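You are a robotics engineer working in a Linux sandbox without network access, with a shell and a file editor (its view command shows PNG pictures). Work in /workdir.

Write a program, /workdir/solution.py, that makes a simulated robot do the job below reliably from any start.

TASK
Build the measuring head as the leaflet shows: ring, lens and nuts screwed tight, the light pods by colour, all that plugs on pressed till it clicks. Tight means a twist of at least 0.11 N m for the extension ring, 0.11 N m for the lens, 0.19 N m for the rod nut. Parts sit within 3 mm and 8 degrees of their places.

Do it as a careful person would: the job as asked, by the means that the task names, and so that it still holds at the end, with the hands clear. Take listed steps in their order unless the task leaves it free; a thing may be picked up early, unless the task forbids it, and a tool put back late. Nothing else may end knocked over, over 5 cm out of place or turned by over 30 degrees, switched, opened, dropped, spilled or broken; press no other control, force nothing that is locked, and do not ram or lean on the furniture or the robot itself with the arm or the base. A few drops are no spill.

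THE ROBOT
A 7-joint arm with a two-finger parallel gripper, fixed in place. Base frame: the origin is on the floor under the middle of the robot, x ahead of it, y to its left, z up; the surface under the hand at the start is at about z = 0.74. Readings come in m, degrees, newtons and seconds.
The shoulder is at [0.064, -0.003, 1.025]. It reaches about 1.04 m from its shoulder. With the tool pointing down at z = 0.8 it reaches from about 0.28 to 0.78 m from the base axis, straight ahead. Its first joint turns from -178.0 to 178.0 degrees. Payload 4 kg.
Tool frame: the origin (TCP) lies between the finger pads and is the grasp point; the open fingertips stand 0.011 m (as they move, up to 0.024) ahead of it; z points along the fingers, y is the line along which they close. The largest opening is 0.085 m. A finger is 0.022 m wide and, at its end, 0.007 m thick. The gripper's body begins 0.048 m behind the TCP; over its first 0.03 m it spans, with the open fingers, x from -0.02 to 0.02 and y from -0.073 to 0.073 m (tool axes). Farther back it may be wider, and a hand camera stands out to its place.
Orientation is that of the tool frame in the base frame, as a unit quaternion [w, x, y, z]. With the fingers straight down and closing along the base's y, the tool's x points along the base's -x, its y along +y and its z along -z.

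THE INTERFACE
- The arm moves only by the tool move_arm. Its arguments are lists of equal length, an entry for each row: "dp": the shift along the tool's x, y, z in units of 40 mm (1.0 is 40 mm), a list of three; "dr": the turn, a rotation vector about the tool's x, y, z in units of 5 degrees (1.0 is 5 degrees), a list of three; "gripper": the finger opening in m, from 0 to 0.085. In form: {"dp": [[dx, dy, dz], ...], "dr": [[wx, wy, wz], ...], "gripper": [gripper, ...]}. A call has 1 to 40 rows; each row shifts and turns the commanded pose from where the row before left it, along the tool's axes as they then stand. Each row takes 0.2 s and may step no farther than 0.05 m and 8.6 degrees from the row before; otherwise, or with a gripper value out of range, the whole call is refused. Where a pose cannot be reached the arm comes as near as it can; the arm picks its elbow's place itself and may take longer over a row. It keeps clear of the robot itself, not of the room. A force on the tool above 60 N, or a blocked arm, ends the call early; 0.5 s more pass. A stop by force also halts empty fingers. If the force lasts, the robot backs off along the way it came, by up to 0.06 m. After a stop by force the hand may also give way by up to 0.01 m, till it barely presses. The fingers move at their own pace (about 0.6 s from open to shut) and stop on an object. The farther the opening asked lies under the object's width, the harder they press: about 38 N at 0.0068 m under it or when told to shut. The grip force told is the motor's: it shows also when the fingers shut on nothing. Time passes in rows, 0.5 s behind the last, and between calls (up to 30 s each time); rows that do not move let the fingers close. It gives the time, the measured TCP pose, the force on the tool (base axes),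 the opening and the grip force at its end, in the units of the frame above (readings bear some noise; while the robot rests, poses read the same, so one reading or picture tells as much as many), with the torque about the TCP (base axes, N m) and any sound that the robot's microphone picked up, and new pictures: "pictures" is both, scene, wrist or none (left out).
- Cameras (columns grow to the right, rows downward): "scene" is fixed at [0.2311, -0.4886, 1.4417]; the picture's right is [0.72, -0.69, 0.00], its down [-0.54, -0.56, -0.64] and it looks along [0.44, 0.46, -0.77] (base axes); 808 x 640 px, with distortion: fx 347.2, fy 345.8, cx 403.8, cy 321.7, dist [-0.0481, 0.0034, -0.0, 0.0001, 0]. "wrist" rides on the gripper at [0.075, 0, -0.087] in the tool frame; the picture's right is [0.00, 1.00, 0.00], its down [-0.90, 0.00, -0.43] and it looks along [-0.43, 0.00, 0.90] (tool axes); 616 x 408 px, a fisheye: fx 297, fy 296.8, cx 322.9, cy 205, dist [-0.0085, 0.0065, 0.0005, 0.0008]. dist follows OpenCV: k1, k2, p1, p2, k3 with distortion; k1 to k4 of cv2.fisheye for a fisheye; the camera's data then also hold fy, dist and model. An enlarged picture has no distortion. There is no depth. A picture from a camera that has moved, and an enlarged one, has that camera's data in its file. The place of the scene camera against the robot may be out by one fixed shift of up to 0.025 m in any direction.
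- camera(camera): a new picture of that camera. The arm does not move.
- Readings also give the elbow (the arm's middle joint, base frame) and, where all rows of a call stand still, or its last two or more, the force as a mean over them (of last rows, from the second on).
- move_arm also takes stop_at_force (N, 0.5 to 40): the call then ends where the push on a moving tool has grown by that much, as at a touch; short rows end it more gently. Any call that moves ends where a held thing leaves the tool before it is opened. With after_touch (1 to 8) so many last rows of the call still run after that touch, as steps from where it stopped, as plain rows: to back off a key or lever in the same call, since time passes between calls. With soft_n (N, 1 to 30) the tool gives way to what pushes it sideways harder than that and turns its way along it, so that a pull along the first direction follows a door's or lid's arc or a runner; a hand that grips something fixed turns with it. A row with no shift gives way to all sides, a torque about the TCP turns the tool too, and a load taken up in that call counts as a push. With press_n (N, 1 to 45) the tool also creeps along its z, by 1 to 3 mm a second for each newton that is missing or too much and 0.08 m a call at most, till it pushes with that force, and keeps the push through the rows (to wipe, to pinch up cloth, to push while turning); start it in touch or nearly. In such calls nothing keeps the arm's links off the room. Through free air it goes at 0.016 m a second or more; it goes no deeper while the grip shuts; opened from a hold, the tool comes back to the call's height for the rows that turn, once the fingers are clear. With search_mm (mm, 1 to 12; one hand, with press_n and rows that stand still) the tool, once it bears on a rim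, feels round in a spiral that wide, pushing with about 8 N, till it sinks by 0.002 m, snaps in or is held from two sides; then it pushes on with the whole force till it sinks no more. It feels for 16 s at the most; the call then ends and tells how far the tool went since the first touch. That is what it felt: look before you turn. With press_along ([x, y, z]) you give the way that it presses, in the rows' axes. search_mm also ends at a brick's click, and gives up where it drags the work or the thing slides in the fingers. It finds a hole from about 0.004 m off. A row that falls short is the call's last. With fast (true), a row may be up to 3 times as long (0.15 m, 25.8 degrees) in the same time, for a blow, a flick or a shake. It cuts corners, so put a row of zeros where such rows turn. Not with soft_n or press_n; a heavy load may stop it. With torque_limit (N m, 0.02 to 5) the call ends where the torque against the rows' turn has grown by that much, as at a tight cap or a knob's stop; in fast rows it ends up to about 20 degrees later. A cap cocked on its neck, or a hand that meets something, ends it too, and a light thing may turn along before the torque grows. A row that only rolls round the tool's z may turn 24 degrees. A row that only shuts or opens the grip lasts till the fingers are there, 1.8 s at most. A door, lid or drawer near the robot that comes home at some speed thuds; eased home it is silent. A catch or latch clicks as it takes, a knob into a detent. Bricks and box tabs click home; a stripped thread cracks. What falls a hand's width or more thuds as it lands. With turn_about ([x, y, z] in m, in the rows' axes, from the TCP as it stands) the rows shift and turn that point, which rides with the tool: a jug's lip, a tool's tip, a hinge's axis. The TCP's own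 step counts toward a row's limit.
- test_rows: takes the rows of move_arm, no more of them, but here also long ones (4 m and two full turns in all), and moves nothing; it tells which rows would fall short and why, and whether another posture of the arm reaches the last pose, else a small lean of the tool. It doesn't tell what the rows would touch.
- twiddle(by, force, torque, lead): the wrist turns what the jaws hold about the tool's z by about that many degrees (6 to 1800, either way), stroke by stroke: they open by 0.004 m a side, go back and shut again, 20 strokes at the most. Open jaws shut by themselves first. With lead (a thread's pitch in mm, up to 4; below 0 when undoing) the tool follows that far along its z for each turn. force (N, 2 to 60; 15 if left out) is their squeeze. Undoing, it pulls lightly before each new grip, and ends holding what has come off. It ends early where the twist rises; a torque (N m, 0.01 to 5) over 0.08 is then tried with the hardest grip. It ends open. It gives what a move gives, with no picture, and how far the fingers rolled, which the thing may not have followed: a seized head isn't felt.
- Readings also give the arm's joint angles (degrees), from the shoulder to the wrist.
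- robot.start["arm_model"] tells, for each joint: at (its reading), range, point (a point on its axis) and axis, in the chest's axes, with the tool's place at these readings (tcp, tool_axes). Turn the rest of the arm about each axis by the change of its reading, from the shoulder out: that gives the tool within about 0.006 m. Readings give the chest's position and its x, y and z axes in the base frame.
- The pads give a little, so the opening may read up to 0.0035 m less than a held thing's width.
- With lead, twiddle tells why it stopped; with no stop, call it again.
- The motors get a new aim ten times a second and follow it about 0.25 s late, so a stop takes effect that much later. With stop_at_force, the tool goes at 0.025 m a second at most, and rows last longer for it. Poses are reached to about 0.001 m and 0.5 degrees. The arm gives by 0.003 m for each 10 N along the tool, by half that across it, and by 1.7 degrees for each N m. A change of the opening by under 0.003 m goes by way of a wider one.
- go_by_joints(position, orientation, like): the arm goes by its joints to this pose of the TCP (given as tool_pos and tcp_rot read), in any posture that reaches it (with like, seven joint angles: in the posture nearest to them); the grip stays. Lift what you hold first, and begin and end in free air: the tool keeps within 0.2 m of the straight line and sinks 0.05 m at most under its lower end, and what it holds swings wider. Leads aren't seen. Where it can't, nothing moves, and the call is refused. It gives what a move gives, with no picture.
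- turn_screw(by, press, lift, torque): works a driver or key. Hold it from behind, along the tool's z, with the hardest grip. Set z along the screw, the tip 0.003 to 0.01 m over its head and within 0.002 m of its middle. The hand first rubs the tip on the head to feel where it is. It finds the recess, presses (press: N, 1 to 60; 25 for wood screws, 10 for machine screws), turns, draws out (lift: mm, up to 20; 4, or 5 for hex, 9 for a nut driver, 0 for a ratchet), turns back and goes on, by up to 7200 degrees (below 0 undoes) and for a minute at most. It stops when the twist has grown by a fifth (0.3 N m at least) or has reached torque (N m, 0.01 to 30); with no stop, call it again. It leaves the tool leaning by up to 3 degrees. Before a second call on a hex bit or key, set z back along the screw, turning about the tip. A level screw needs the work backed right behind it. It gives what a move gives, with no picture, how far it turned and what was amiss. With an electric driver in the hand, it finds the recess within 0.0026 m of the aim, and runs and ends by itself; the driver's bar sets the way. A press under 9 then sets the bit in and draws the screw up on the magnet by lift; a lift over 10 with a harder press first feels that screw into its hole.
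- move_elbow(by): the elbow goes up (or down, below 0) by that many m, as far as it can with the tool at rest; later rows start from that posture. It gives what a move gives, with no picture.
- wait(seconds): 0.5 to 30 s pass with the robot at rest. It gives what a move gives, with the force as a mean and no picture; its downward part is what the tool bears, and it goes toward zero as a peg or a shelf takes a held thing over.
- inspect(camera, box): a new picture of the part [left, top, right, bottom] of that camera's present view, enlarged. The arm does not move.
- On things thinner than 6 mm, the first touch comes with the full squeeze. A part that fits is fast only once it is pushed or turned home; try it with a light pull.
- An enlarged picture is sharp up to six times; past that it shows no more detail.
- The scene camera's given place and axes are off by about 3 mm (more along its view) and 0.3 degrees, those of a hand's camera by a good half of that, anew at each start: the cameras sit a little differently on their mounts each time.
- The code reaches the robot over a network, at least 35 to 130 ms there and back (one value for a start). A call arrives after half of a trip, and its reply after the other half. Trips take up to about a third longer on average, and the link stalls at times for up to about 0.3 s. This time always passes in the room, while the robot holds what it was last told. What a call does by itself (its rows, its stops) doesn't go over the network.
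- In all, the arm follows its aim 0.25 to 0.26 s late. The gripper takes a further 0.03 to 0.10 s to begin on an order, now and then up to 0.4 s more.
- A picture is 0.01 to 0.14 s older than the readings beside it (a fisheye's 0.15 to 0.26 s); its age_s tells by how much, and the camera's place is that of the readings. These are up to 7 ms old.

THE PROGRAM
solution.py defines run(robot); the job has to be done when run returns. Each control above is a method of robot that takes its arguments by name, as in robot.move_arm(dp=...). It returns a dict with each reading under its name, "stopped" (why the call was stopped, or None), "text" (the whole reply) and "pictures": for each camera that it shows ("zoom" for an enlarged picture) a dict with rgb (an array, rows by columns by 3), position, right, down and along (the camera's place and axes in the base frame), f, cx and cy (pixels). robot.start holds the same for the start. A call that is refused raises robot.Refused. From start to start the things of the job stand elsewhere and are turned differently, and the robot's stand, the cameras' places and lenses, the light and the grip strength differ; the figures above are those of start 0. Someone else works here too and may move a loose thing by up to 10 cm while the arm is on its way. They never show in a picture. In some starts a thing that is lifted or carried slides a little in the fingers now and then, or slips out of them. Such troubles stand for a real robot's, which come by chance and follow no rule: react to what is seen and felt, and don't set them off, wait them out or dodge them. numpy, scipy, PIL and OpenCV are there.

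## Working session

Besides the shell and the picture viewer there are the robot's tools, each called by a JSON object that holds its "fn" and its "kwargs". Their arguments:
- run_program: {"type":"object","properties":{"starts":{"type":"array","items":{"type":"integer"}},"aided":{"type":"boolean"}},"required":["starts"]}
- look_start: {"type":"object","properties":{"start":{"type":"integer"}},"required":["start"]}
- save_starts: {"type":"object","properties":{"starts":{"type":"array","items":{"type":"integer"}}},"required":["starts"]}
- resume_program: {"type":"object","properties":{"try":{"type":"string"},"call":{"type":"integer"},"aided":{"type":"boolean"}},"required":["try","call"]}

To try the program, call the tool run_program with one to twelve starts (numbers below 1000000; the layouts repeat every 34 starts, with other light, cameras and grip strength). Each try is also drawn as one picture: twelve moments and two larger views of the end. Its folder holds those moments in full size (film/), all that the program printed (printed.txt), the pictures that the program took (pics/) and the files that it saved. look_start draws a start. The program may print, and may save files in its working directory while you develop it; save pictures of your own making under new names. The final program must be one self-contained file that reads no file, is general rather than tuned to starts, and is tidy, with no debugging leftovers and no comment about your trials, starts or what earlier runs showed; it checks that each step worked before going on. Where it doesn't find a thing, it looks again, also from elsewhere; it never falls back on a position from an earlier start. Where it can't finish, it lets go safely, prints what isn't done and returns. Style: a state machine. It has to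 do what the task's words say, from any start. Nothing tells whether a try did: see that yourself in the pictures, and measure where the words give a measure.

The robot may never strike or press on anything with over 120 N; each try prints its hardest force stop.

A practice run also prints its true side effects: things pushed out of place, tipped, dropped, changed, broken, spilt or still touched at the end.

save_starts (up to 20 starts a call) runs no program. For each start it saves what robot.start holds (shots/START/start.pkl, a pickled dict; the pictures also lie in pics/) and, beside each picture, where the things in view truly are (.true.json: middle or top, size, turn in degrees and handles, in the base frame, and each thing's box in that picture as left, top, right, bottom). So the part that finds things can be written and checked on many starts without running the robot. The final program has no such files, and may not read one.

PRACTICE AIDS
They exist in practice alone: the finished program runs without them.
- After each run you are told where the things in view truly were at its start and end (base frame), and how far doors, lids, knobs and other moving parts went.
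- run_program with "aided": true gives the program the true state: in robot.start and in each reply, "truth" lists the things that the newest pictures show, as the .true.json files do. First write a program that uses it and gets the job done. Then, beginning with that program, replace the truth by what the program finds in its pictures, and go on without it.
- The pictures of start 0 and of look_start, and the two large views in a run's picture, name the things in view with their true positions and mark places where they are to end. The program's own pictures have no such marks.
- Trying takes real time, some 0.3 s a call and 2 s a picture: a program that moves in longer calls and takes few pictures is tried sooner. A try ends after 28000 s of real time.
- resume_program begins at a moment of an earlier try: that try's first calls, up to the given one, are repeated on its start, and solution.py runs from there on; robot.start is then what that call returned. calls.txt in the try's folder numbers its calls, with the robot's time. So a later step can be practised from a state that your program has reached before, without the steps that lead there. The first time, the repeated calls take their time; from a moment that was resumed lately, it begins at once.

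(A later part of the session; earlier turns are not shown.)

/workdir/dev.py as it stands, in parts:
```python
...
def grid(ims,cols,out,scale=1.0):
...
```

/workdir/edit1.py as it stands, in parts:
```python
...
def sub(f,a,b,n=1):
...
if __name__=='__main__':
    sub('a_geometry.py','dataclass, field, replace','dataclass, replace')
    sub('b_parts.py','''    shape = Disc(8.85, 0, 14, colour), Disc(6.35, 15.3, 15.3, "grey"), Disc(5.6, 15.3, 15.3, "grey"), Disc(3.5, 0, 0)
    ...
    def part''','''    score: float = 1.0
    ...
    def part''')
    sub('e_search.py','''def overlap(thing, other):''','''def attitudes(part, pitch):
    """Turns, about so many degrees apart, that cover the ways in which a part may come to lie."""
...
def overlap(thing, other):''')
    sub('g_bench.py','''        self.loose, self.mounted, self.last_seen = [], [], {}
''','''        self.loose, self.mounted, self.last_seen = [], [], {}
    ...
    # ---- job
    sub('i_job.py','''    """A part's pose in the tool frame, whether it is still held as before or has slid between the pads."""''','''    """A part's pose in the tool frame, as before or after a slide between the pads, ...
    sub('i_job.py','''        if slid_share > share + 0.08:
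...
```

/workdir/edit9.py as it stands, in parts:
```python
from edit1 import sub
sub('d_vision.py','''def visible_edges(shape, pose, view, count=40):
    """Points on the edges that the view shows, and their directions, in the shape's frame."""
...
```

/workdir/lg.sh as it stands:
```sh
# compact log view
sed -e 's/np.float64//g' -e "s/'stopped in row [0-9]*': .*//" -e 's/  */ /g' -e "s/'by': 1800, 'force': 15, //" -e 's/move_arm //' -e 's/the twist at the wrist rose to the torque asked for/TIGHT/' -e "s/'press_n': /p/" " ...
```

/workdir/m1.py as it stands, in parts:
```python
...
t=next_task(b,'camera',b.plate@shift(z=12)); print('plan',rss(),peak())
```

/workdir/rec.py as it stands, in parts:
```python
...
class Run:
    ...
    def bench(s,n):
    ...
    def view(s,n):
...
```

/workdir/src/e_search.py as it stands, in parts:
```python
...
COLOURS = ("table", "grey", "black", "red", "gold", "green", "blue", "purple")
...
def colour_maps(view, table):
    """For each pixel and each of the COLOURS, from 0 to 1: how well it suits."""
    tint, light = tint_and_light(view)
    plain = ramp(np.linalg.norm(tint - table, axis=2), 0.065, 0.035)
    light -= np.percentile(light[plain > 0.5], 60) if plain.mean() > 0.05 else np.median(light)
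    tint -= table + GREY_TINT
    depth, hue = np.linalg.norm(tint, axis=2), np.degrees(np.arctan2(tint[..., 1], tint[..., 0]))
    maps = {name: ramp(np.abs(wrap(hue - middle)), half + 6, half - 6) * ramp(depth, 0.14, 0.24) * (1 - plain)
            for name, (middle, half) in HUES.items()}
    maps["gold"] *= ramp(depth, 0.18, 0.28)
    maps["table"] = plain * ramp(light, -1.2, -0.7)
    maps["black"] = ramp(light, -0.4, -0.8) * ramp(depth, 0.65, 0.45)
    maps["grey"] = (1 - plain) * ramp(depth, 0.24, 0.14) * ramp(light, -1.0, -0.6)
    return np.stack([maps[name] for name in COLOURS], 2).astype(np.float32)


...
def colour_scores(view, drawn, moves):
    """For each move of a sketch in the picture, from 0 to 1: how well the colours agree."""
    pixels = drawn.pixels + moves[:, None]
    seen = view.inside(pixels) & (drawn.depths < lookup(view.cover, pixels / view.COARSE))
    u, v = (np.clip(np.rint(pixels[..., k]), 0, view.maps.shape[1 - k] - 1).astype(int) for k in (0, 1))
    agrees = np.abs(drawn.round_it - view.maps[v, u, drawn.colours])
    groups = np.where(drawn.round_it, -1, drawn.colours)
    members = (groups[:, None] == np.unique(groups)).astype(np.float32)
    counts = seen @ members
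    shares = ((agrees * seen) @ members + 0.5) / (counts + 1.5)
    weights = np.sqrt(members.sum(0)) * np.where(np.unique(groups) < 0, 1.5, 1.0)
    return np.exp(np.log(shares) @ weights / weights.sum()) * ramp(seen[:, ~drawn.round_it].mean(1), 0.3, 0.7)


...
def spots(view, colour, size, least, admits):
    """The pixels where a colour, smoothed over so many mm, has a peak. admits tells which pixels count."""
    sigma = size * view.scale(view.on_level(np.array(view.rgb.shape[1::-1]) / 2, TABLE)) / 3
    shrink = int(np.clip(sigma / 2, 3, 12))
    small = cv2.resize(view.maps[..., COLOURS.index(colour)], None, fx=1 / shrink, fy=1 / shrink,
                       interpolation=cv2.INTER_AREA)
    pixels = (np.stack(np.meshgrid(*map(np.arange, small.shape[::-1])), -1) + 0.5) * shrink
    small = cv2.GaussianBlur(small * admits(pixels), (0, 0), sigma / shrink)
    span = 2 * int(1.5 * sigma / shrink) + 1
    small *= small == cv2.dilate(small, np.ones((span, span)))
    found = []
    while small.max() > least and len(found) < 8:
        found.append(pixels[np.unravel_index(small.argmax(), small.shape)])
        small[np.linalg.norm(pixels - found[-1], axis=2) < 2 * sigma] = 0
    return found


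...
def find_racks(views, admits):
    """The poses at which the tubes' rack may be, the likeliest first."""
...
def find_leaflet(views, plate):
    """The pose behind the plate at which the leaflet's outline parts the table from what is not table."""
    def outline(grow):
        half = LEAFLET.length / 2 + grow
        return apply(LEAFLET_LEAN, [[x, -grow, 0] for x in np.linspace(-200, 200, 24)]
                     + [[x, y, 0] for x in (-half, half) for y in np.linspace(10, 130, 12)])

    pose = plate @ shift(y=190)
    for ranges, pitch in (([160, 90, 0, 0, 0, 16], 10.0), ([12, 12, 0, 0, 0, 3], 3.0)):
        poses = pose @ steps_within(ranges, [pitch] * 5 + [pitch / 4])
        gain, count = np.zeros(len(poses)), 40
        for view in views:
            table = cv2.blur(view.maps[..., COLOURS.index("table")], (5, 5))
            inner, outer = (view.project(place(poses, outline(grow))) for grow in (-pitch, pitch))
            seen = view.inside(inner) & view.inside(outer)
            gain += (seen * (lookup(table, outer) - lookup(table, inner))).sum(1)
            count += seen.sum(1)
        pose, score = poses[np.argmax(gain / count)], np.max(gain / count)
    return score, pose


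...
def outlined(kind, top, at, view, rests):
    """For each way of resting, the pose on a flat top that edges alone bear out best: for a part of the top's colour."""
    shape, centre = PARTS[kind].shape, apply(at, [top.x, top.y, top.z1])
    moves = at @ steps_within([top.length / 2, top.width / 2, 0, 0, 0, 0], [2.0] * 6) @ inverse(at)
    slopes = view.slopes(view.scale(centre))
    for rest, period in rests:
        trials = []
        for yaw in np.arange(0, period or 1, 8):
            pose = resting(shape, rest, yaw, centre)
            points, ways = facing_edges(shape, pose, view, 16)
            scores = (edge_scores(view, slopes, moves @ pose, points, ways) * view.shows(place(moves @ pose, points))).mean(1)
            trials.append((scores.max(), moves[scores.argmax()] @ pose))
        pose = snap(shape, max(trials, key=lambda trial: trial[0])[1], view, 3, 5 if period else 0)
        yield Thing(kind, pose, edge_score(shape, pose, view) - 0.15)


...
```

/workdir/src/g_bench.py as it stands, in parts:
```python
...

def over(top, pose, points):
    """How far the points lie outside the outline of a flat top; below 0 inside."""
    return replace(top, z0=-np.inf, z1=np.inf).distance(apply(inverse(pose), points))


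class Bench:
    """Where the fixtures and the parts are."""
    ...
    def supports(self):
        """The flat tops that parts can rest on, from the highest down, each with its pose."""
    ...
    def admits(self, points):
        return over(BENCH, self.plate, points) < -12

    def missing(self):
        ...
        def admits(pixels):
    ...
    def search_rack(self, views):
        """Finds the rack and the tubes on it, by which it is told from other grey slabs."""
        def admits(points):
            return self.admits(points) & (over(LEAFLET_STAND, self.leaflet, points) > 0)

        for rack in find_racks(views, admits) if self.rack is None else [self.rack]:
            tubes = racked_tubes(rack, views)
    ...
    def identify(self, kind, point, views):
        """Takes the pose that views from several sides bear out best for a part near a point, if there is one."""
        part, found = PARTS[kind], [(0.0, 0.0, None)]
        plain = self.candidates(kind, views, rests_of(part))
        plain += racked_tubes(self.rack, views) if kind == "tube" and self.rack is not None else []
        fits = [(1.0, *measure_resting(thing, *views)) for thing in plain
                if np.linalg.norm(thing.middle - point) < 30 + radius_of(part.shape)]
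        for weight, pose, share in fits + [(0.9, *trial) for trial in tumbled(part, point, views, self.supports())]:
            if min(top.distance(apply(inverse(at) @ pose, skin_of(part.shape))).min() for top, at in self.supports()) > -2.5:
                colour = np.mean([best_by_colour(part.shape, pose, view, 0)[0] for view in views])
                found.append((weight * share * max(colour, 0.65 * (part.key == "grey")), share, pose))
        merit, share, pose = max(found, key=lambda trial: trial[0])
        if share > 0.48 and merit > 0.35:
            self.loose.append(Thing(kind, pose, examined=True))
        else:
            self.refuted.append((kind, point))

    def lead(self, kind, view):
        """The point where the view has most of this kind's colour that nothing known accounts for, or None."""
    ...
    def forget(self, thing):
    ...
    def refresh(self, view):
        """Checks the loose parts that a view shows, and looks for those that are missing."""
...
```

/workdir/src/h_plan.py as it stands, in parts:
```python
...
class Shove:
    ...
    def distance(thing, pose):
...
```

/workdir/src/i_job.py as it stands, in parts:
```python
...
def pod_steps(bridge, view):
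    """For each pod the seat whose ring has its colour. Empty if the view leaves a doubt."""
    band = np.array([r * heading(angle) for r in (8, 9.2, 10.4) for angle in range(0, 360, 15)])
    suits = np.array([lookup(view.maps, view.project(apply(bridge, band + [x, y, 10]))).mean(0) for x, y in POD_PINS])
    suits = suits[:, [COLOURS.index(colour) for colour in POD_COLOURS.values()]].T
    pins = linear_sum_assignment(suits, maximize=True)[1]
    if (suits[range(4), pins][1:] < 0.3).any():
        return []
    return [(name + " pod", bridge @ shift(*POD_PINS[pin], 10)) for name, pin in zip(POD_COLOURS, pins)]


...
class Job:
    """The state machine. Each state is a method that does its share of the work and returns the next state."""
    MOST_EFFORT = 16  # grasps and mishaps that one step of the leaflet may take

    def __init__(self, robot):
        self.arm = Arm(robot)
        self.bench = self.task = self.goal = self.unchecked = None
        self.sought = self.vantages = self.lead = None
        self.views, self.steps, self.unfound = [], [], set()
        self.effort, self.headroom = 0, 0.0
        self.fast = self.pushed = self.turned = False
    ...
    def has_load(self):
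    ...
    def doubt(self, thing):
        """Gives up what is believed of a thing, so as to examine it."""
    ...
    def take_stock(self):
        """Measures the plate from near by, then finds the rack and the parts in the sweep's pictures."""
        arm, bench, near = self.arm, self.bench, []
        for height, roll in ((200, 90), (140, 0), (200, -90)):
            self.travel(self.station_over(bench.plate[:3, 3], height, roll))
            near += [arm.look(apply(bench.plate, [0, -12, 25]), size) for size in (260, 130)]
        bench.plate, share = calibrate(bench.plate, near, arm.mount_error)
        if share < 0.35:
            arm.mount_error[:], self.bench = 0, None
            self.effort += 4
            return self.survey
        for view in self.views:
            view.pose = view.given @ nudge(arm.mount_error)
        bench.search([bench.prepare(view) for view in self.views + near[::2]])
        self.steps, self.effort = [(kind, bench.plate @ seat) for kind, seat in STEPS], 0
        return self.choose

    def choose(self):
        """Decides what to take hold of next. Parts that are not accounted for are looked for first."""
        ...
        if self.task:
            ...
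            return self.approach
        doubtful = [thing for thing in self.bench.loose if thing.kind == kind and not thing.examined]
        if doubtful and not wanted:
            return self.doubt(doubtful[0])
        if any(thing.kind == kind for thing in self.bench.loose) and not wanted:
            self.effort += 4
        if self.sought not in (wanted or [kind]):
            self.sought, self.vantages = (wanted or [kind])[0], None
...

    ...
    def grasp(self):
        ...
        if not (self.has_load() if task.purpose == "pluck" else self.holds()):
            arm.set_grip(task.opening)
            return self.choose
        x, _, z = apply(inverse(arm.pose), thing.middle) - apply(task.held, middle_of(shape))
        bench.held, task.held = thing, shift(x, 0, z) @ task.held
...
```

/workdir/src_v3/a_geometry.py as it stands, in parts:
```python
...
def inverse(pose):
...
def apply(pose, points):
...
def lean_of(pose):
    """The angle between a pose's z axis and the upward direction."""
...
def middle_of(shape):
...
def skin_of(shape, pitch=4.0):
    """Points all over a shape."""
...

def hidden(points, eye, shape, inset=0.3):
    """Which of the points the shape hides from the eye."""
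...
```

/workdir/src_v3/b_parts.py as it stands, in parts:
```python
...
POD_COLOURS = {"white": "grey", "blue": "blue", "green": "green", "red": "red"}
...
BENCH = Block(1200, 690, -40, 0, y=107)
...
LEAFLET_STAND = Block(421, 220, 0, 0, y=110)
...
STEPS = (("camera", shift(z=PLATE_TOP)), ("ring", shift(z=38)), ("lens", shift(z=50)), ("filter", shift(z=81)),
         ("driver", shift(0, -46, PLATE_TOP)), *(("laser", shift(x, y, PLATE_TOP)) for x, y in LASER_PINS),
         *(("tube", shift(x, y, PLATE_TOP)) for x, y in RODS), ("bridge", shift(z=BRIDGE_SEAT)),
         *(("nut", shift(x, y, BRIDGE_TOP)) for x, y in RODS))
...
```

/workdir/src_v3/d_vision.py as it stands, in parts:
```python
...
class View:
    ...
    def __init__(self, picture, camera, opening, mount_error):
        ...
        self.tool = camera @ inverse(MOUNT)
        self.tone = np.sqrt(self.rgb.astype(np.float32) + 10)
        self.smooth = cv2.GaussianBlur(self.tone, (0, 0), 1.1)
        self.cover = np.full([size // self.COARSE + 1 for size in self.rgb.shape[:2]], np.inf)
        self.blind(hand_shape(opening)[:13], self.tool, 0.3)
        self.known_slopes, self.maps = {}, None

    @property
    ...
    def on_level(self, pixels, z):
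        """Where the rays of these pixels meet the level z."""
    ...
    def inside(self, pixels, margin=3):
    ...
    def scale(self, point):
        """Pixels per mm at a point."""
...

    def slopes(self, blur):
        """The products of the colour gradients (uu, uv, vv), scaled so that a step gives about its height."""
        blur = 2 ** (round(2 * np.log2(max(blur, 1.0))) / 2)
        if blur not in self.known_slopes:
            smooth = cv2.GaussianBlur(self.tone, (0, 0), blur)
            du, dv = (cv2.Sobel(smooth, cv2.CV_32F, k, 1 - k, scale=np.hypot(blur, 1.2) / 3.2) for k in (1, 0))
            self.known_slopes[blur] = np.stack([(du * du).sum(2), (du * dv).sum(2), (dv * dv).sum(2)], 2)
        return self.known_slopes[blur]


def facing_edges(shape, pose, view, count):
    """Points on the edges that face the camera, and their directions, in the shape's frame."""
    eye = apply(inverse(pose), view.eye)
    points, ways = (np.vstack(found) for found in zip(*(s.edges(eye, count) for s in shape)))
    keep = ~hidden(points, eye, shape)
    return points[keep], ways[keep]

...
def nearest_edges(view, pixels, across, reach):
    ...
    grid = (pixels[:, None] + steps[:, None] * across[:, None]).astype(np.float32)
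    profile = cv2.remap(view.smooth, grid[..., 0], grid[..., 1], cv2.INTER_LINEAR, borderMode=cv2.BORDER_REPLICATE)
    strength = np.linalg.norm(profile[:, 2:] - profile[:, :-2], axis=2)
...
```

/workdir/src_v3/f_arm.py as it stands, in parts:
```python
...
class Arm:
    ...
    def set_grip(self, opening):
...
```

View /workdir/v/a.png

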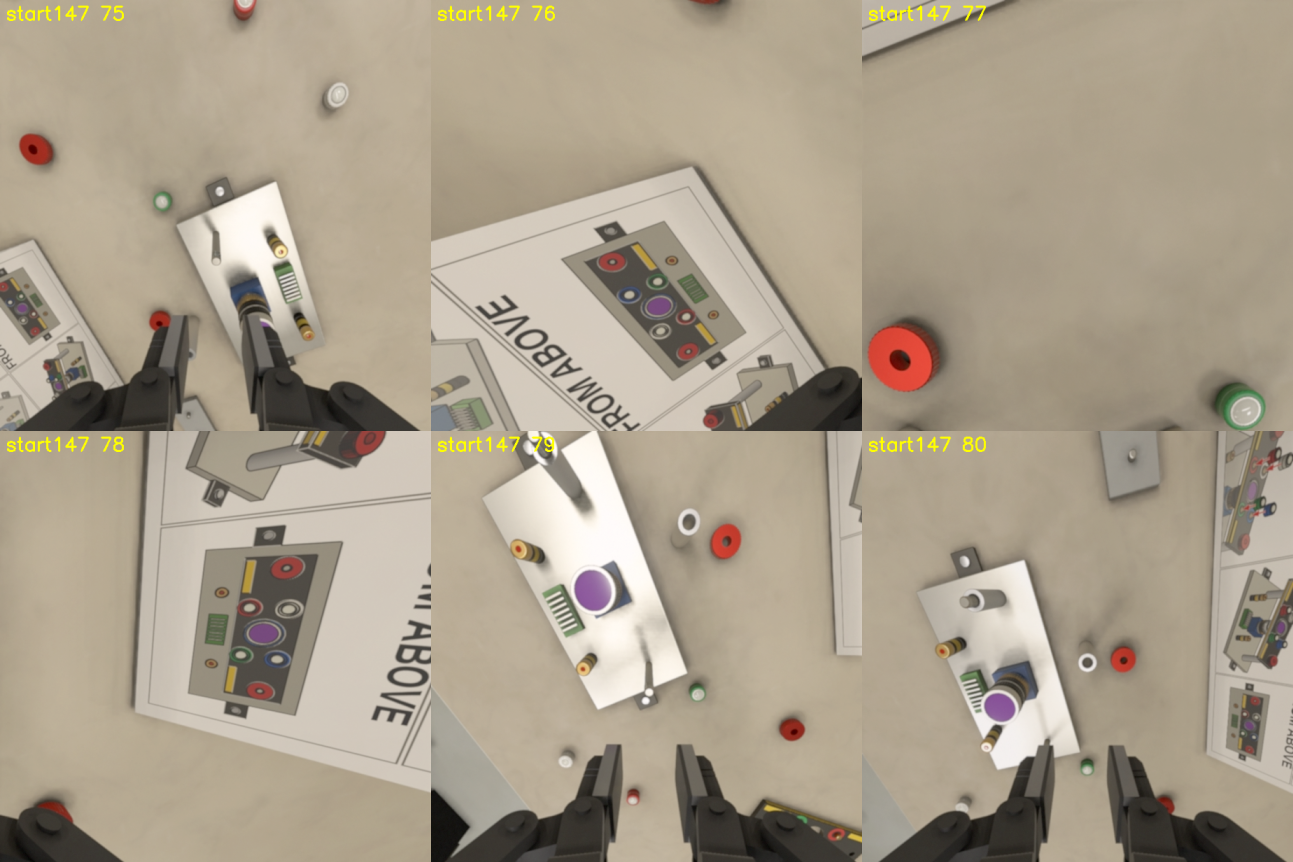

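```bash
cd /workdir; export OMP_NUM_THREADS=1; cat > edit14.py <<'EOF'
from edit1 import sub
# memory
sub('d_vision.py','''        self.tone = np.sqrt(self.rgb.astype(np.float32) + 10)
        self.smooth = cv2.GaussianBlur(self.tone, (0, 0), 1.1)
''','')
sub('d_vision.py','        self.known_slopes, self.maps = {}, None\n','        self.maps = None\n')
sub('d_vision.py','''    def slopes(self, blur):
        """The products of the colour gradients (uu, uv, vv), scaled so that a step gives about its height."""
        blur = 2 ** (round(2 * np.log2(max(blur, 1.0))) / 2)
        if blur not in self.known_slopes:
            smooth = cv2.GaussianBlur(self.tone, (0, 0), blur)
            du, dv = (cv2.Sobel(smooth, cv2.CV_32F, k, 1 - k, scale=np.hypot(blur, 1.2) / 3.2) for k in (1, 0))
            self.known_slopes[blur] = np.stack([(du * du).sum(2), (du * dv).sum(2), (dv * dv).sum(2)], 2)
        return self.known_slopes[blur]
''','''    def slopes(self, blur):
        return gradient_products(self, 2 ** (round(2 * np.log2(max(blur, 1.0))) / 2))


@lru_cache(maxsize=6)
def smoothed(view, blur):
    """A view's picture, blurred, with its noise made about even over all brightnesses."""
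    return cv2.GaussianBlur(np.sqrt(view.rgb.astype(np.float32) + 10), (0, 0), blur)


@lru_cache(maxsize=9)
def gradient_products(view, blur):
    """The products of the colour gradients (uu, uv, vv), scaled so that a step gives about its height."""
    du, dv = (cv2.Sobel(smoothed(view, blur), cv2.CV_32F, k, 1 - k, scale=np.hypot(blur, 1.2) / 3.2) for k in (1, 0))
    return np.stack([(a * b) @ np.ones(3, np.float32) for a, b in ((du, du), (du, dv), (dv, dv))], 2)
''')
sub('d_vision.py','''    profile = cv2.remap(view.smooth, grid[..., 0], grid[..., 1], cv2.INTER_LINEAR, borderMode=cv2.BORDER_REPLICATE)''',
'''    profile = cv2.remap(smoothed(view, 1.1), grid[..., 0], grid[..., 1], cv2.INTER_LINEAR, borderMode=cv2.BORDER_REPLICATE)''')
sub('e_search.py','"""For each pixel and each of the COLOURS, from 0 to 1: how well it suits."""','"""For each pixel and each of the COLOURS, from 0 to 255: how well it suits."""')
sub('e_search.py','return np.stack([maps[name] for name in COLOURS], 2).astype(np.float32)','return np.stack([np.rint(255 * maps[name]).astype(np.uint8) for name in COLOURS], 2)')
sub('e_search.py','view.maps[v, u, drawn.colours])','view.maps[v, u, drawn.colours] / np.float32(255))')
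sub('e_search.py','''cv2.resize(view.maps[..., COLOURS.index(colour)], None, fx=1 / shrink, fy=1 / shrink,''','''cv2.resize(view.maps[..., COLOURS.index(colour)] / np.float32(255), None, fx=1 / shrink, fy=1 / shrink,''')
sub('e_search.py','cv2.blur(view.maps[..., COLOURS.index("table")], (5, 5))','cv2.blur(view.maps[..., COLOURS.index("table")] / np.float32(255), (5, 5))')
sub('i_job.py','for colour in POD_COLOURS.values()]].T','for colour in POD_COLOURS.values()]].T / 255')
sub('i_job.py','''        self.steps, self.effort = [(kind, bench.plate @ seat) for kind, seat in STEPS], 0''','''        self.views, self.steps, self.effort = [], [(kind, bench.plate @ seat) for kind, seat in STEPS], 0''')
# leaflet
sub('g_bench.py','''        return over(BENCH, self.plate, points) < -12
''','''        """Which points lie over the bench, but not under the leaflet."""
        return (over(BENCH, self.plate, points) < -12) & (over(LEAFLET_STAND, self.leaflet, points) > 4)
''')
sub('g_bench.py','''        def admits(points):
            return self.admits(points) & (over(LEAFLET_STAND, self.leaflet, points) > 0)

        for rack in find_racks(views, admits) if''','''        for rack in find_racks(views, self.admits) if''')
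sub('g_bench.py','''            if min(top.distance(apply(inverse(at) @ pose, skin_of(part.shape))).min() for top, at in self.supports()) > -2.5:
''','''            sunk = -min(top.distance(apply(inverse(at) @ pose, skin_of(part.shape))).min() for top, at in self.supports())
            if sunk < 2.5 and self.admits(apply(pose, middle_of(part.shape))):
''')
sub('i_job.py','''        doubtful = [thing for thing in self.bench.loose if thing.kind == kind and not thing.examined]
        if doubtful and not wanted:
            return self.doubt(doubtful[0])
        if any(thing.kind == kind for thing in self.bench.loose) and not wanted:
            self.effort += 4
''','''        for thing in [] if wanted else [thing for thing in self.bench.loose if thing.kind == kind]:
            if not thing.examined:
                return self.doubt(thing)
            # What cannot be taken hold of may be a false find, so the search goes on elsewhere.
            self.bench.forget(thing)
            self.bench.refuted.append((kind, thing.middle))
            self.effort += 3
''')
EOF
python edit14.py; timeout 300 python m1.py 025_start146 | grep -v "^\["; cat > t15.py <<'EOF'
from rec import *
r=Run('025_start147')
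for n in (75,79,80,81):
    b=r.bench(n); b.loose=[t for t in b.loose if t.kind!='tube']; b.fallen={'tube'}; t0=time.time()
    v=r.view(n); b.refresh(v)
    l=b.lead('tube',v)
    print(n,[(apply(inverse(b.plate),t.middle).round().tolist(),round(lean_of(t.pose)),round(t.score,2)) for t in b.loose if t.kind=='tube'],None if l is None else apply(inverse(b.plate),l).round(),time.time()-t0)
EOF
timeout 300 python t15.py
```

```text
bare 10
imports 97
record 99
views 124 124 (616, 616, 3) uint8
maps 184 184
0.6777437745944225 plate 248 265
0.5180144954372097 leaflet 242 300
0.8575293056807936 calibrate 246 300
search 285 300 16 21.553931951522827
freed 285
plan 285 300
75 [([100.0, -29.0, 20.0], 90, 0.38)] [-57.  97.  10.] 8.075153589248657
79 [([-14.0, 79.0, 35.0], 0, 0.47)] [147. 205.  34.] 0.5354046821594238
80 [([-98.0, 9.0, 20.0], 90, 0.43)] [ 1. 80. 12.] 9.181483030319214
81 [([-98.0, -34.0, 20.0], 90, 0.38)] None 5.878277540206909
```

```bash
cd /workdir; export OMP_NUM_THREADS=1; cat > edit15.py <<'EOF'
from edit1 import sub
o='''def over(top, pose, points):
    """How far the points lie outside the outline of a flat top; below 0 inside."""
    return replace(top, z0=-np.inf, z1=np.inf).distance(apply(inverse(pose), points))


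'''
sub('g_bench.py',o,'')
sub('a_geometry.py','def hidden(points',o+'def hidden(points')
sub('e_search.py','''    slopes = view.slopes(view.scale(centre))
''','''    pixels = np.stack(np.meshgrid(*map(np.arange, view.rgb.shape[1::-1])), -1)
    slopes = view.slopes(view.scale(centre)) * (over(top, at, view.on_level(pixels, centre[2])) < -3)[..., None]
''')
sub('i_job.py','''            arm.set_grip(task.opening)
            return self.choose
''','''            if thing.examined and not self.has_load():
                bench.refuted.append((thing.kind, thing.middle))
            arm.set_grip(task.opening)
            return self.choose
''')
EOF
python edit15.py; sed -n '/^class Bench/,+3p' src/g_bench.py; head -5 src/g_bench.py; timeout 300 python t15.py; for s in 137 153 146; do echo == $s; sh lg.sh runs/025_start$s/log.txt 150 | grep -E "GRASP|SHOVE|STOPPED|SEARCH|EXAMINE|PUSH|DROP|RECOVER|FORGET|search_mm|pop|crack|thud" | awk '{printf "%s %s %s %s %s | ", $1,$3,$4,$5,$NF} END {print ""}'; done
```

```text
class Bench:
    """Where the fixtures and the parts are."""
    SEARCH_ORDER = ("bridge", "camera", "lens", "filter", "driver", "nut", "ring", "laser", "red pod", "green pod",
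                    "blue pod", "white pod", "tube")


# ---------------------------------------------------------------- what is known of the bench

class Bench:
75 [] [-57.  97.  10.] 8.546557903289795
79 [([-14.0, 79.0, 35.0], 0, 0.47)] [147. 205.  34.] 0.5945050716400146
80 [([-2.0, 52.0, 8.0], 90, 0.27)] [145. 205.  34.] 7.897426605224609
81 [] None 5.854719400405884
== 137
72 GRASP laser stand e1 | 115 STOPPED in carry 40.4, | 115 RECOVER e1  e1 | 118 SEARCH laser e2 e2 | 122 EXAMINE laser e2 e2 | 148 GRASP laser stand e3 | 161 STOPPED in carry - | 161 RECOVER e3  e3 | 164 SEARCH laser e4 e4 | 168 EXAMINE laser e4 e4 | 194 GRASP laser stand e5 | 224 GRASP camera mount e6 | 241 STOPPED in carry 43.1, | 241 RECOVER e6  e6 | 245 SEARCH camera e7 e7 | 249 SEARCH camera e7 e7 | 256 EXAMINE camera e7 e7 | 299 GRASP camera lay e8 | 337 GRASP camera stand e9 | 371 GRASP camera mount e10 | 384 RECOVER e10  e10 | 388 SEARCH camera e11 e11 | 393 EXAMINE camera e11 e11 | 429 GRASP camera lay e12 | 467 GRASP camera stand e13 | 501 GRASP camera mount e14 | 514 STOPPED in carry 44.0, | 514 RECOVER e14  e14 | 516 SEARCH camera e15 e15 | 521 EXAMINE camera e15 e15 | 565 GRASP camera mount e16 | 599 GRASP ring mount e1 | 721 GRASP lens mount e1 | 849 GRASP filter stand e1 | 881 GRASP filter mount e2 | 917 GRASP driver stand e1 | 946 GRASP driver mount e2 | 982 GRASP laser mount e1 | 1017 GRASP laser mount e1 | 1050 GRASP tube mount e1 | 1084 GRASP tube mount e1 | 1117 GRASP bridge mount e1 | 1152 GRASP nut mount e1 | 1369 GRASP nut mount e1 | 1382 STOPPED in carry 38.8 | 1382 RECOVER e1  e1 | 1385 SEARCH nut e2 e2 | 1389 EXAMINE nut e2 e2 | 1411 GRASP nut mount e3 | 1415 EXAMINE nut e3 e3 | 1430 SEARCH nut e3 e3 | 1442 EXAMINE nut e3 e3 | 1466 GRASP nut mount e4 | 1684 GRASP white pod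 e1 | 1714 GRASP blue pod e1 | 1745 GRASP green pod e1 | 1775 GRASP red pod e1 | 
== 153
74 GRASP camera mount e1 | 118 STOPPED in carry 2. | 118 RECOVER e1  e1 | 121 SEARCH camera e2 e2 | 125 EXAMINE camera e2 e2 | 168 GRASP camera mount e3 | 209 GRASP ring mount e1 | 337 GRASP lens mount e1 | 463 GRASP filter mount e1 | 497 GRASP driver mount e1 | 530 GRASP laser mount e1 | 562 GRASP laser mount e1 | 597 GRASP tube mount e1 | 630 GRASP tube mount e1 | 667 GRASP red pod e1 | 701 GRASP white pod e2 | 737 SHOVE bridge drag e3 | 761 GRASP bridge mount e4 | 804 GRASP nut mount e2 | 1012 GRASP nut mount e1 | 1233 GRASP white pod e1 | 1264 GRASP blue pod e1 | 1302 GRASP green pod e1 | 1330 GRASP green pod e2 | 1342 STOPPED in carry 3 | 1342 RECOVER e2  e2 | 1344 SEARCH green pod e3 | 1348 EXAMINE green pod e3 | 1371 GRASP green pod e4 | 1405 GRASP green pod e5 | 1432 GRASP red pod e1 | 
== 146
90 GRASP laser stand e1 | 125 GRASP camera mount e2 | 162 GRASP ring mount e1 | 284 GRASP lens mount e1 | 405 GRASP filter mount e1 | 432 GRASP driver mount e1 | 464 GRASP laser mount e1 | 497 GRASP laser mount e1 | 529 GRASP tube mount e1 | 560 GRASP tube mount e1 | 594 GRASP bridge mount e1 | 624 GRASP nut mount e1 | 835 GRASP nut mount e1 | 1054 GRASP white pod e1 | 1083 GRASP blue pod e1 | 1116 GRASP green pod e1 | 1143 GRASP red pod e1 | 
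```

```bash
cd /workdir; sh lg.sh runs/025_start137/log.txt 200 | awk '($1>=70 && $1<=165) || ($1>=224 && $1<=300) || ($1>=371 && $1<=390) || ($1>=1369 && $1<=1470)' | grep -v "truth pic"; sh lg.sh runs/025_start153/log.txt 200 | awk '($1>=70 && $1<=125) || ($1>=1300 && $1<=1410)' | grep -v "truth pic"
```

```text
 72 c30 GRASP laser stand r532 az40 z794 roll-10 tilt0 e1
 106 c32 measure_resting pic20 laser moved [ 0.23 -0.48] share 0.70 TRUE-EST [-0.5 0. 0.2] tilt 0 yaw 138.0
 115 c37 {} off [228.9 -54.7 82.5] F [0.6, -0.4, 0.1] w 0.0 15.8 {'stopped': 'stopped in row 4: the held thing left the tool; the commanded pose is now the measured one', 
 115 c37 STOPPED in carry stopped in row 4: the held thing left the tool; the commanded pose is now the measured one [467.8 343.5 865.1] [34.2, 40.4, -9.5, 83.3, 6.9, 56.6, -15.4]
 115 c37 RECOVER e1
 117 c38 {} off [228.9 -54.8 82.5] F [-0.59, -0.25, 0.39] w 0.0 16.4 {'stopped': 'stopped in row 1: the held thing left the tool; the commanded pose is now the measured one', 
 118 c39 SEARCH laser e2
 122 c41 pic21 new [('laser', [39.0, -17.0, 12.0], 0, 0.55)] gone [] missing []
 122 c41 EXAMINE laser e2
 134 c47 identify pic24 laser lead [ 39. -17. 33.] [([39.0, -17.0, 32.0], 0, 'TRUE-EST [0.2 0.2 0.9] tilt 0 yaw 134.0')]
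 148 c49 GRASP laser stand r533 az40 z794 roll-10 tilt0 e3
 152 c51 measure_resting pic26 laser moved [ 0.19 -0.26] share 0.70 TRUE-EST [0. 0.4 0.9] tilt 0 yaw 134.0
 161 c56 {} off [52.3 -2.4 79.3] F [-1.1, 1.2, -0.5] w 0.0 17.6 {'stopped': 'stopped in row 7: the held thing left the tool; the commanded pose is now the measured one', 
 161 c56 STOPPED in carry stopped in row 7: the held thing left the tool; the commanded pose is now the measured one [291. 395.4 862.5] [47.7, 33.6, -17.8, 99.3, 13.2, 49.1, -18.4]
 161 c56 RECOVER e3
 164 c58 SEARCH laser e4
 224 c85 GRASP camera mount r606 az71 z769 roll17 tilt0 e6
 229 c88 measure_resting pic37 camera moved [ 0.3 -0.37] share 0.72 TRUE-EST [-0.3 -0.2 0. ] tilt 0 yaw 88.0
 241 c94 {} off [-8.3 -8.4 70.2] F [-0.6, 0.2, -0.2] w 0.0 17.0 {'stopped': 'stopped in row 13: the held thing left the tool; the commanded pose is now the measured one', 
 241 c94 STOPPED in carry stopped in row 13: the held thing left the tool; the commanded pose is now the measured one [442.9 375.4 850.7] [34.2, 43.1, -17.7, 82.9, 14.4, 56.4, -10.3]
 241 c94 RECOVER e6
 245 c96 SEARCH camera e7
 249 c98 SEARCH camera e7
 256 c100 pic39 new [('camera', [-155.0, -108.0, 30.0], 180, 0.59)] gone [] missing []
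 256 c100 EXAMINE camera e7
 269 c106 identify pic42 camera lead [-155. -108. 15.] [([-155.0, -109.0, 14.0], 180, 'TRUE-EST [-0.3 -0.6 0.5] tilt 180 yaw 160.0')]
 299 c108 GRASP camera lay r471 az64 z767 roll6 tilt37 e8
 371 c141 GRASP camera mount r527 az67 z769 roll-27 tilt0 e10
 375 c143 measure_resting pic54 camera moved [ 0.08 -0.35] share 0.78 TRUE-EST [-0.8 0.1 0. ] tilt 0 yaw 40.0
 384 c147 RECOVER e10
 385 c148 {} off [-0.5 -0.2 66.9] F [-0.1, 0.29, -0.08] w 0.0 17.3 {'stopped': 'stopped in row 1: the held thing left the tool; the commanded pose is now the measured one', 
 388 c151 measure_seated pic55 off [-0.03 -0.03 -1.03] share 0.11 TRUE-EST [62. 61.5 -9. ] tilt 90 yaw -138.0
 388 c151 SEARCH camera e11
 1369 c489 GRASP nut mount r492 az21 z768 roll-7 tilt0 e1
 1373 c491 measure_resting pic155 nut moved [-0.32 -0.54] share 0.83 TRUE-EST [-0.5 -0.2 -0.2] tilt 0 yaw -44.0
 1382 c496 {} off [ 4.7 -52.6 30.2] F [0.9, 1.2, -0.6] w 0.0 17.4 {'stopped': 'stopped in row 7: the held thing left the tool; the commanded pose is now the measured one', 
 1382 c496 STOPPED in carry stopped in row 7: the held thing left the tool; the commanded pose is now the measured one [519.3 278.5 890.4] [27.8, 38.8, -5.5, 80.7, 3.8, 60.5, -8.9]
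 1382 c496 RECOVER e1
 1385 c498 SEARCH nut e2
 1389 c500 pic156 new [('nut', [191.0, -96.0, 0.0], 0, 0.67)] gone [] missing []
 1389 c500 EXAMINE nut e2
 1400 c506 identify pic159 nut lead [191. -96. 7.] [([191.0, -96.0, 7.0], 0, 'TRUE-EST [ 0.2 -0.5 -0.2] tilt 0 yaw -7.0')]
 1411 c508 GRASP nut mount r493 az21 z768 roll-7 tilt0 e3
 1415 c510 measure_resting pic161 nut moved [1.74 0.23] share 0.02 TRUE-EST [ 82. -22.7 -0.2] tilt 0 yaw -6.0
 1415 c510 EXAMINE nut e3
 1430 c517 identify pic164 nut lead [191. -96. 7.] ('REFUTED', [([-82.0, 8.0, 99.0], 0), ([266.0, -52.0, 7.0], 0)])
 1430 c517 SEARCH nut e3
 1442 c519 pic165 new [('nut', [267.0, -52.0, 0.0], 0, 0.66)] gone [] missing []
 1442 c519 EXAMINE nut e3
 1454 c525 identify pic168 nut lead [267. -52. 7.] [([267.0, -52.0, 7.0], 0, 'TRUE-EST [-0.4 0.1 -0.2] tilt 0 yaw -6.0')]
 1466 c527 GRASP nut mount r565 az16 z768 roll-1 tilt0 e4
 1470 c529 measure_resting pic170 nut moved [-0.24 0.36] share 0.79 TRUE-EST [-0.6 0.2 -0.2] tilt 0 yaw -6.0
 74 c30 GRASP camera mount r481 az3 z769 roll-13 tilt0 e1
 108 c33 measure_resting pic20 camera moved [-0.79 0.01] share 0.75 TRUE-EST [-0.3 0.3 0. ] tilt 0 yaw 169.0
 118 c38 {} off [-102.4 26.2 70.2] F [-0.1, 0.3, 0.1] w 0.4 24.3 {'stopped': 'stopped in row 5: the held thing left the tool; the commanded pose is now the measured one', 
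 118 c38 STOPPED in carry stopped in row 5: the held thing left the tool; the commanded pose is now the measured one [538.5 27.7 851.2] [4.4, 35.5, 2.2, 95.7, -1.9, 49.2, -12.4]
 118 c38 RECOVER e1
 121 c40 SEARCH camera e2
 125 c42 pic21 new [('camera', [-26.0, -103.0, 0.0], 0, 0.63)] gone [] missing []
 125 c42 EXAMINE camera e2
 1302 c408 GRASP green pod stand r626 az-11 z767 roll-79 tilt0 e1
 1307 c410 measure_resting pic124 green pod moved [-0.32 0.55] share 0.81 TRUE-EST [ 0.3 0.9 -0.8] tilt 0 yaw -170.0
 1316 c415 measure_held pic125 change [-0.47 0.27 0.01] turn [ 0.08 -0.26 -0.04] share 0.80 TRUE-EST [-0.1 0.7 0.5] tilt 1 yaw -99.0
 1316 c416 SET_DOWN green pod roll-5 tilt0 j[-14, 34, 2, 100, -2, 46, -3] e1
 1323 c418 {p4.0} off [ 0.8 0.6 -0.1] F [-0.66, 0.16, 2.91] w 17.6 29.5 
 1330 c424 GRASP green pod mount r456 az-15 z767 roll-0 tilt0 e2
 1334 c426 measure_resting pic129 green pod moved [-0.62 -0.33] share 0.91 TRUE-EST [ 0.1 0.1 -0.8] tilt 0 yaw -99.0
 1342 c431 {} off [-121.1 -88.8 -11.3] F [0.0, -0.9, 0.0] w 0.0 23.5 {'stopped': 'stopped in row 1: the held thing left the tool; the commanded pose is now the measured one', 
 1342 c431 STOPPED in carry stopped in row 1: the held thing left the tool; the commanded pose is now the measured one [ 500.5 -119.5 848.5] [-14.8, 33.2, 0.8, 100.8, -0.7, 46.1, 1.0]
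 1342 c431 RECOVER e2
 1344 c433 SEARCH green pod e3
 1348 c435 pic130 new [('green pod', [128.0, -125.0, 16.0], 180, 0.36)] gone [] missing []
 1348 c435 EXAMINE green pod e3
 1360 c441 identify pic133 green pod lead [ 128. -125. 8.] [([126.0, -124.0, 8.0], 88, 'TRUE-EST [-0.4 -0. 0.8] tilt 90 yaw -110.0')]
 1371 c443 GRASP green pod stand r488 az-15 z769 roll-6 tilt30 e4
 1377 c446 measure_resting pic135 green pod moved [-0.35 -0.13] share 0.86 TRUE-EST [ 0.9 -0.5 0.8] tilt 90 yaw -110.0
 1388 c451 measure_held pic136 change [0.38 0.21 0.02] turn [-0.06 -1.01 -0.03] share 0.80 TRUE-EST [-0.2 -0.7 0.3] tilt 3 yaw -20.0
 1388 c452 SET_DOWN green pod roll92 tilt58 j[-76, 72, -44, 64, -12, 75, 115] e4
 1395 c454 {p4.0} off [ 0.4 -0. -1.5] F [-1.04, 0.2, 2.53] w 17.5 30.1 
 1405 c460 GRASP green pod mount r555 az-30 z767 roll0 tilt0 e5
 1410 c462 measure_resting pic140 green pod moved [-0.55 -0.47] share 0.96 TRUE-EST [-0.3 0.4 -0.8] tilt 0 yaw -20.0
```

```bash
cd /workdir; export OMP_NUM_THREADS=1; cat > edit16.py <<'EOF'
from edit1 import sub
sub('i_job.py','MOST_EFFORT = 16','MOST_EFFORT = 32')
sub('i_job.py','self.effort += 4','self.effort += 8',2)
sub('i_job.py','self.effort += 3','self.effort += 6')
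EOF
python edit16.py; sh mk.sh devlog.py; (timeout 500 python mock.py 58 | tail -3) & (timeout 500 python mock.py 42 | tail -3); wait
```

```text
The measuring head is built.
The measuring head is built.
```

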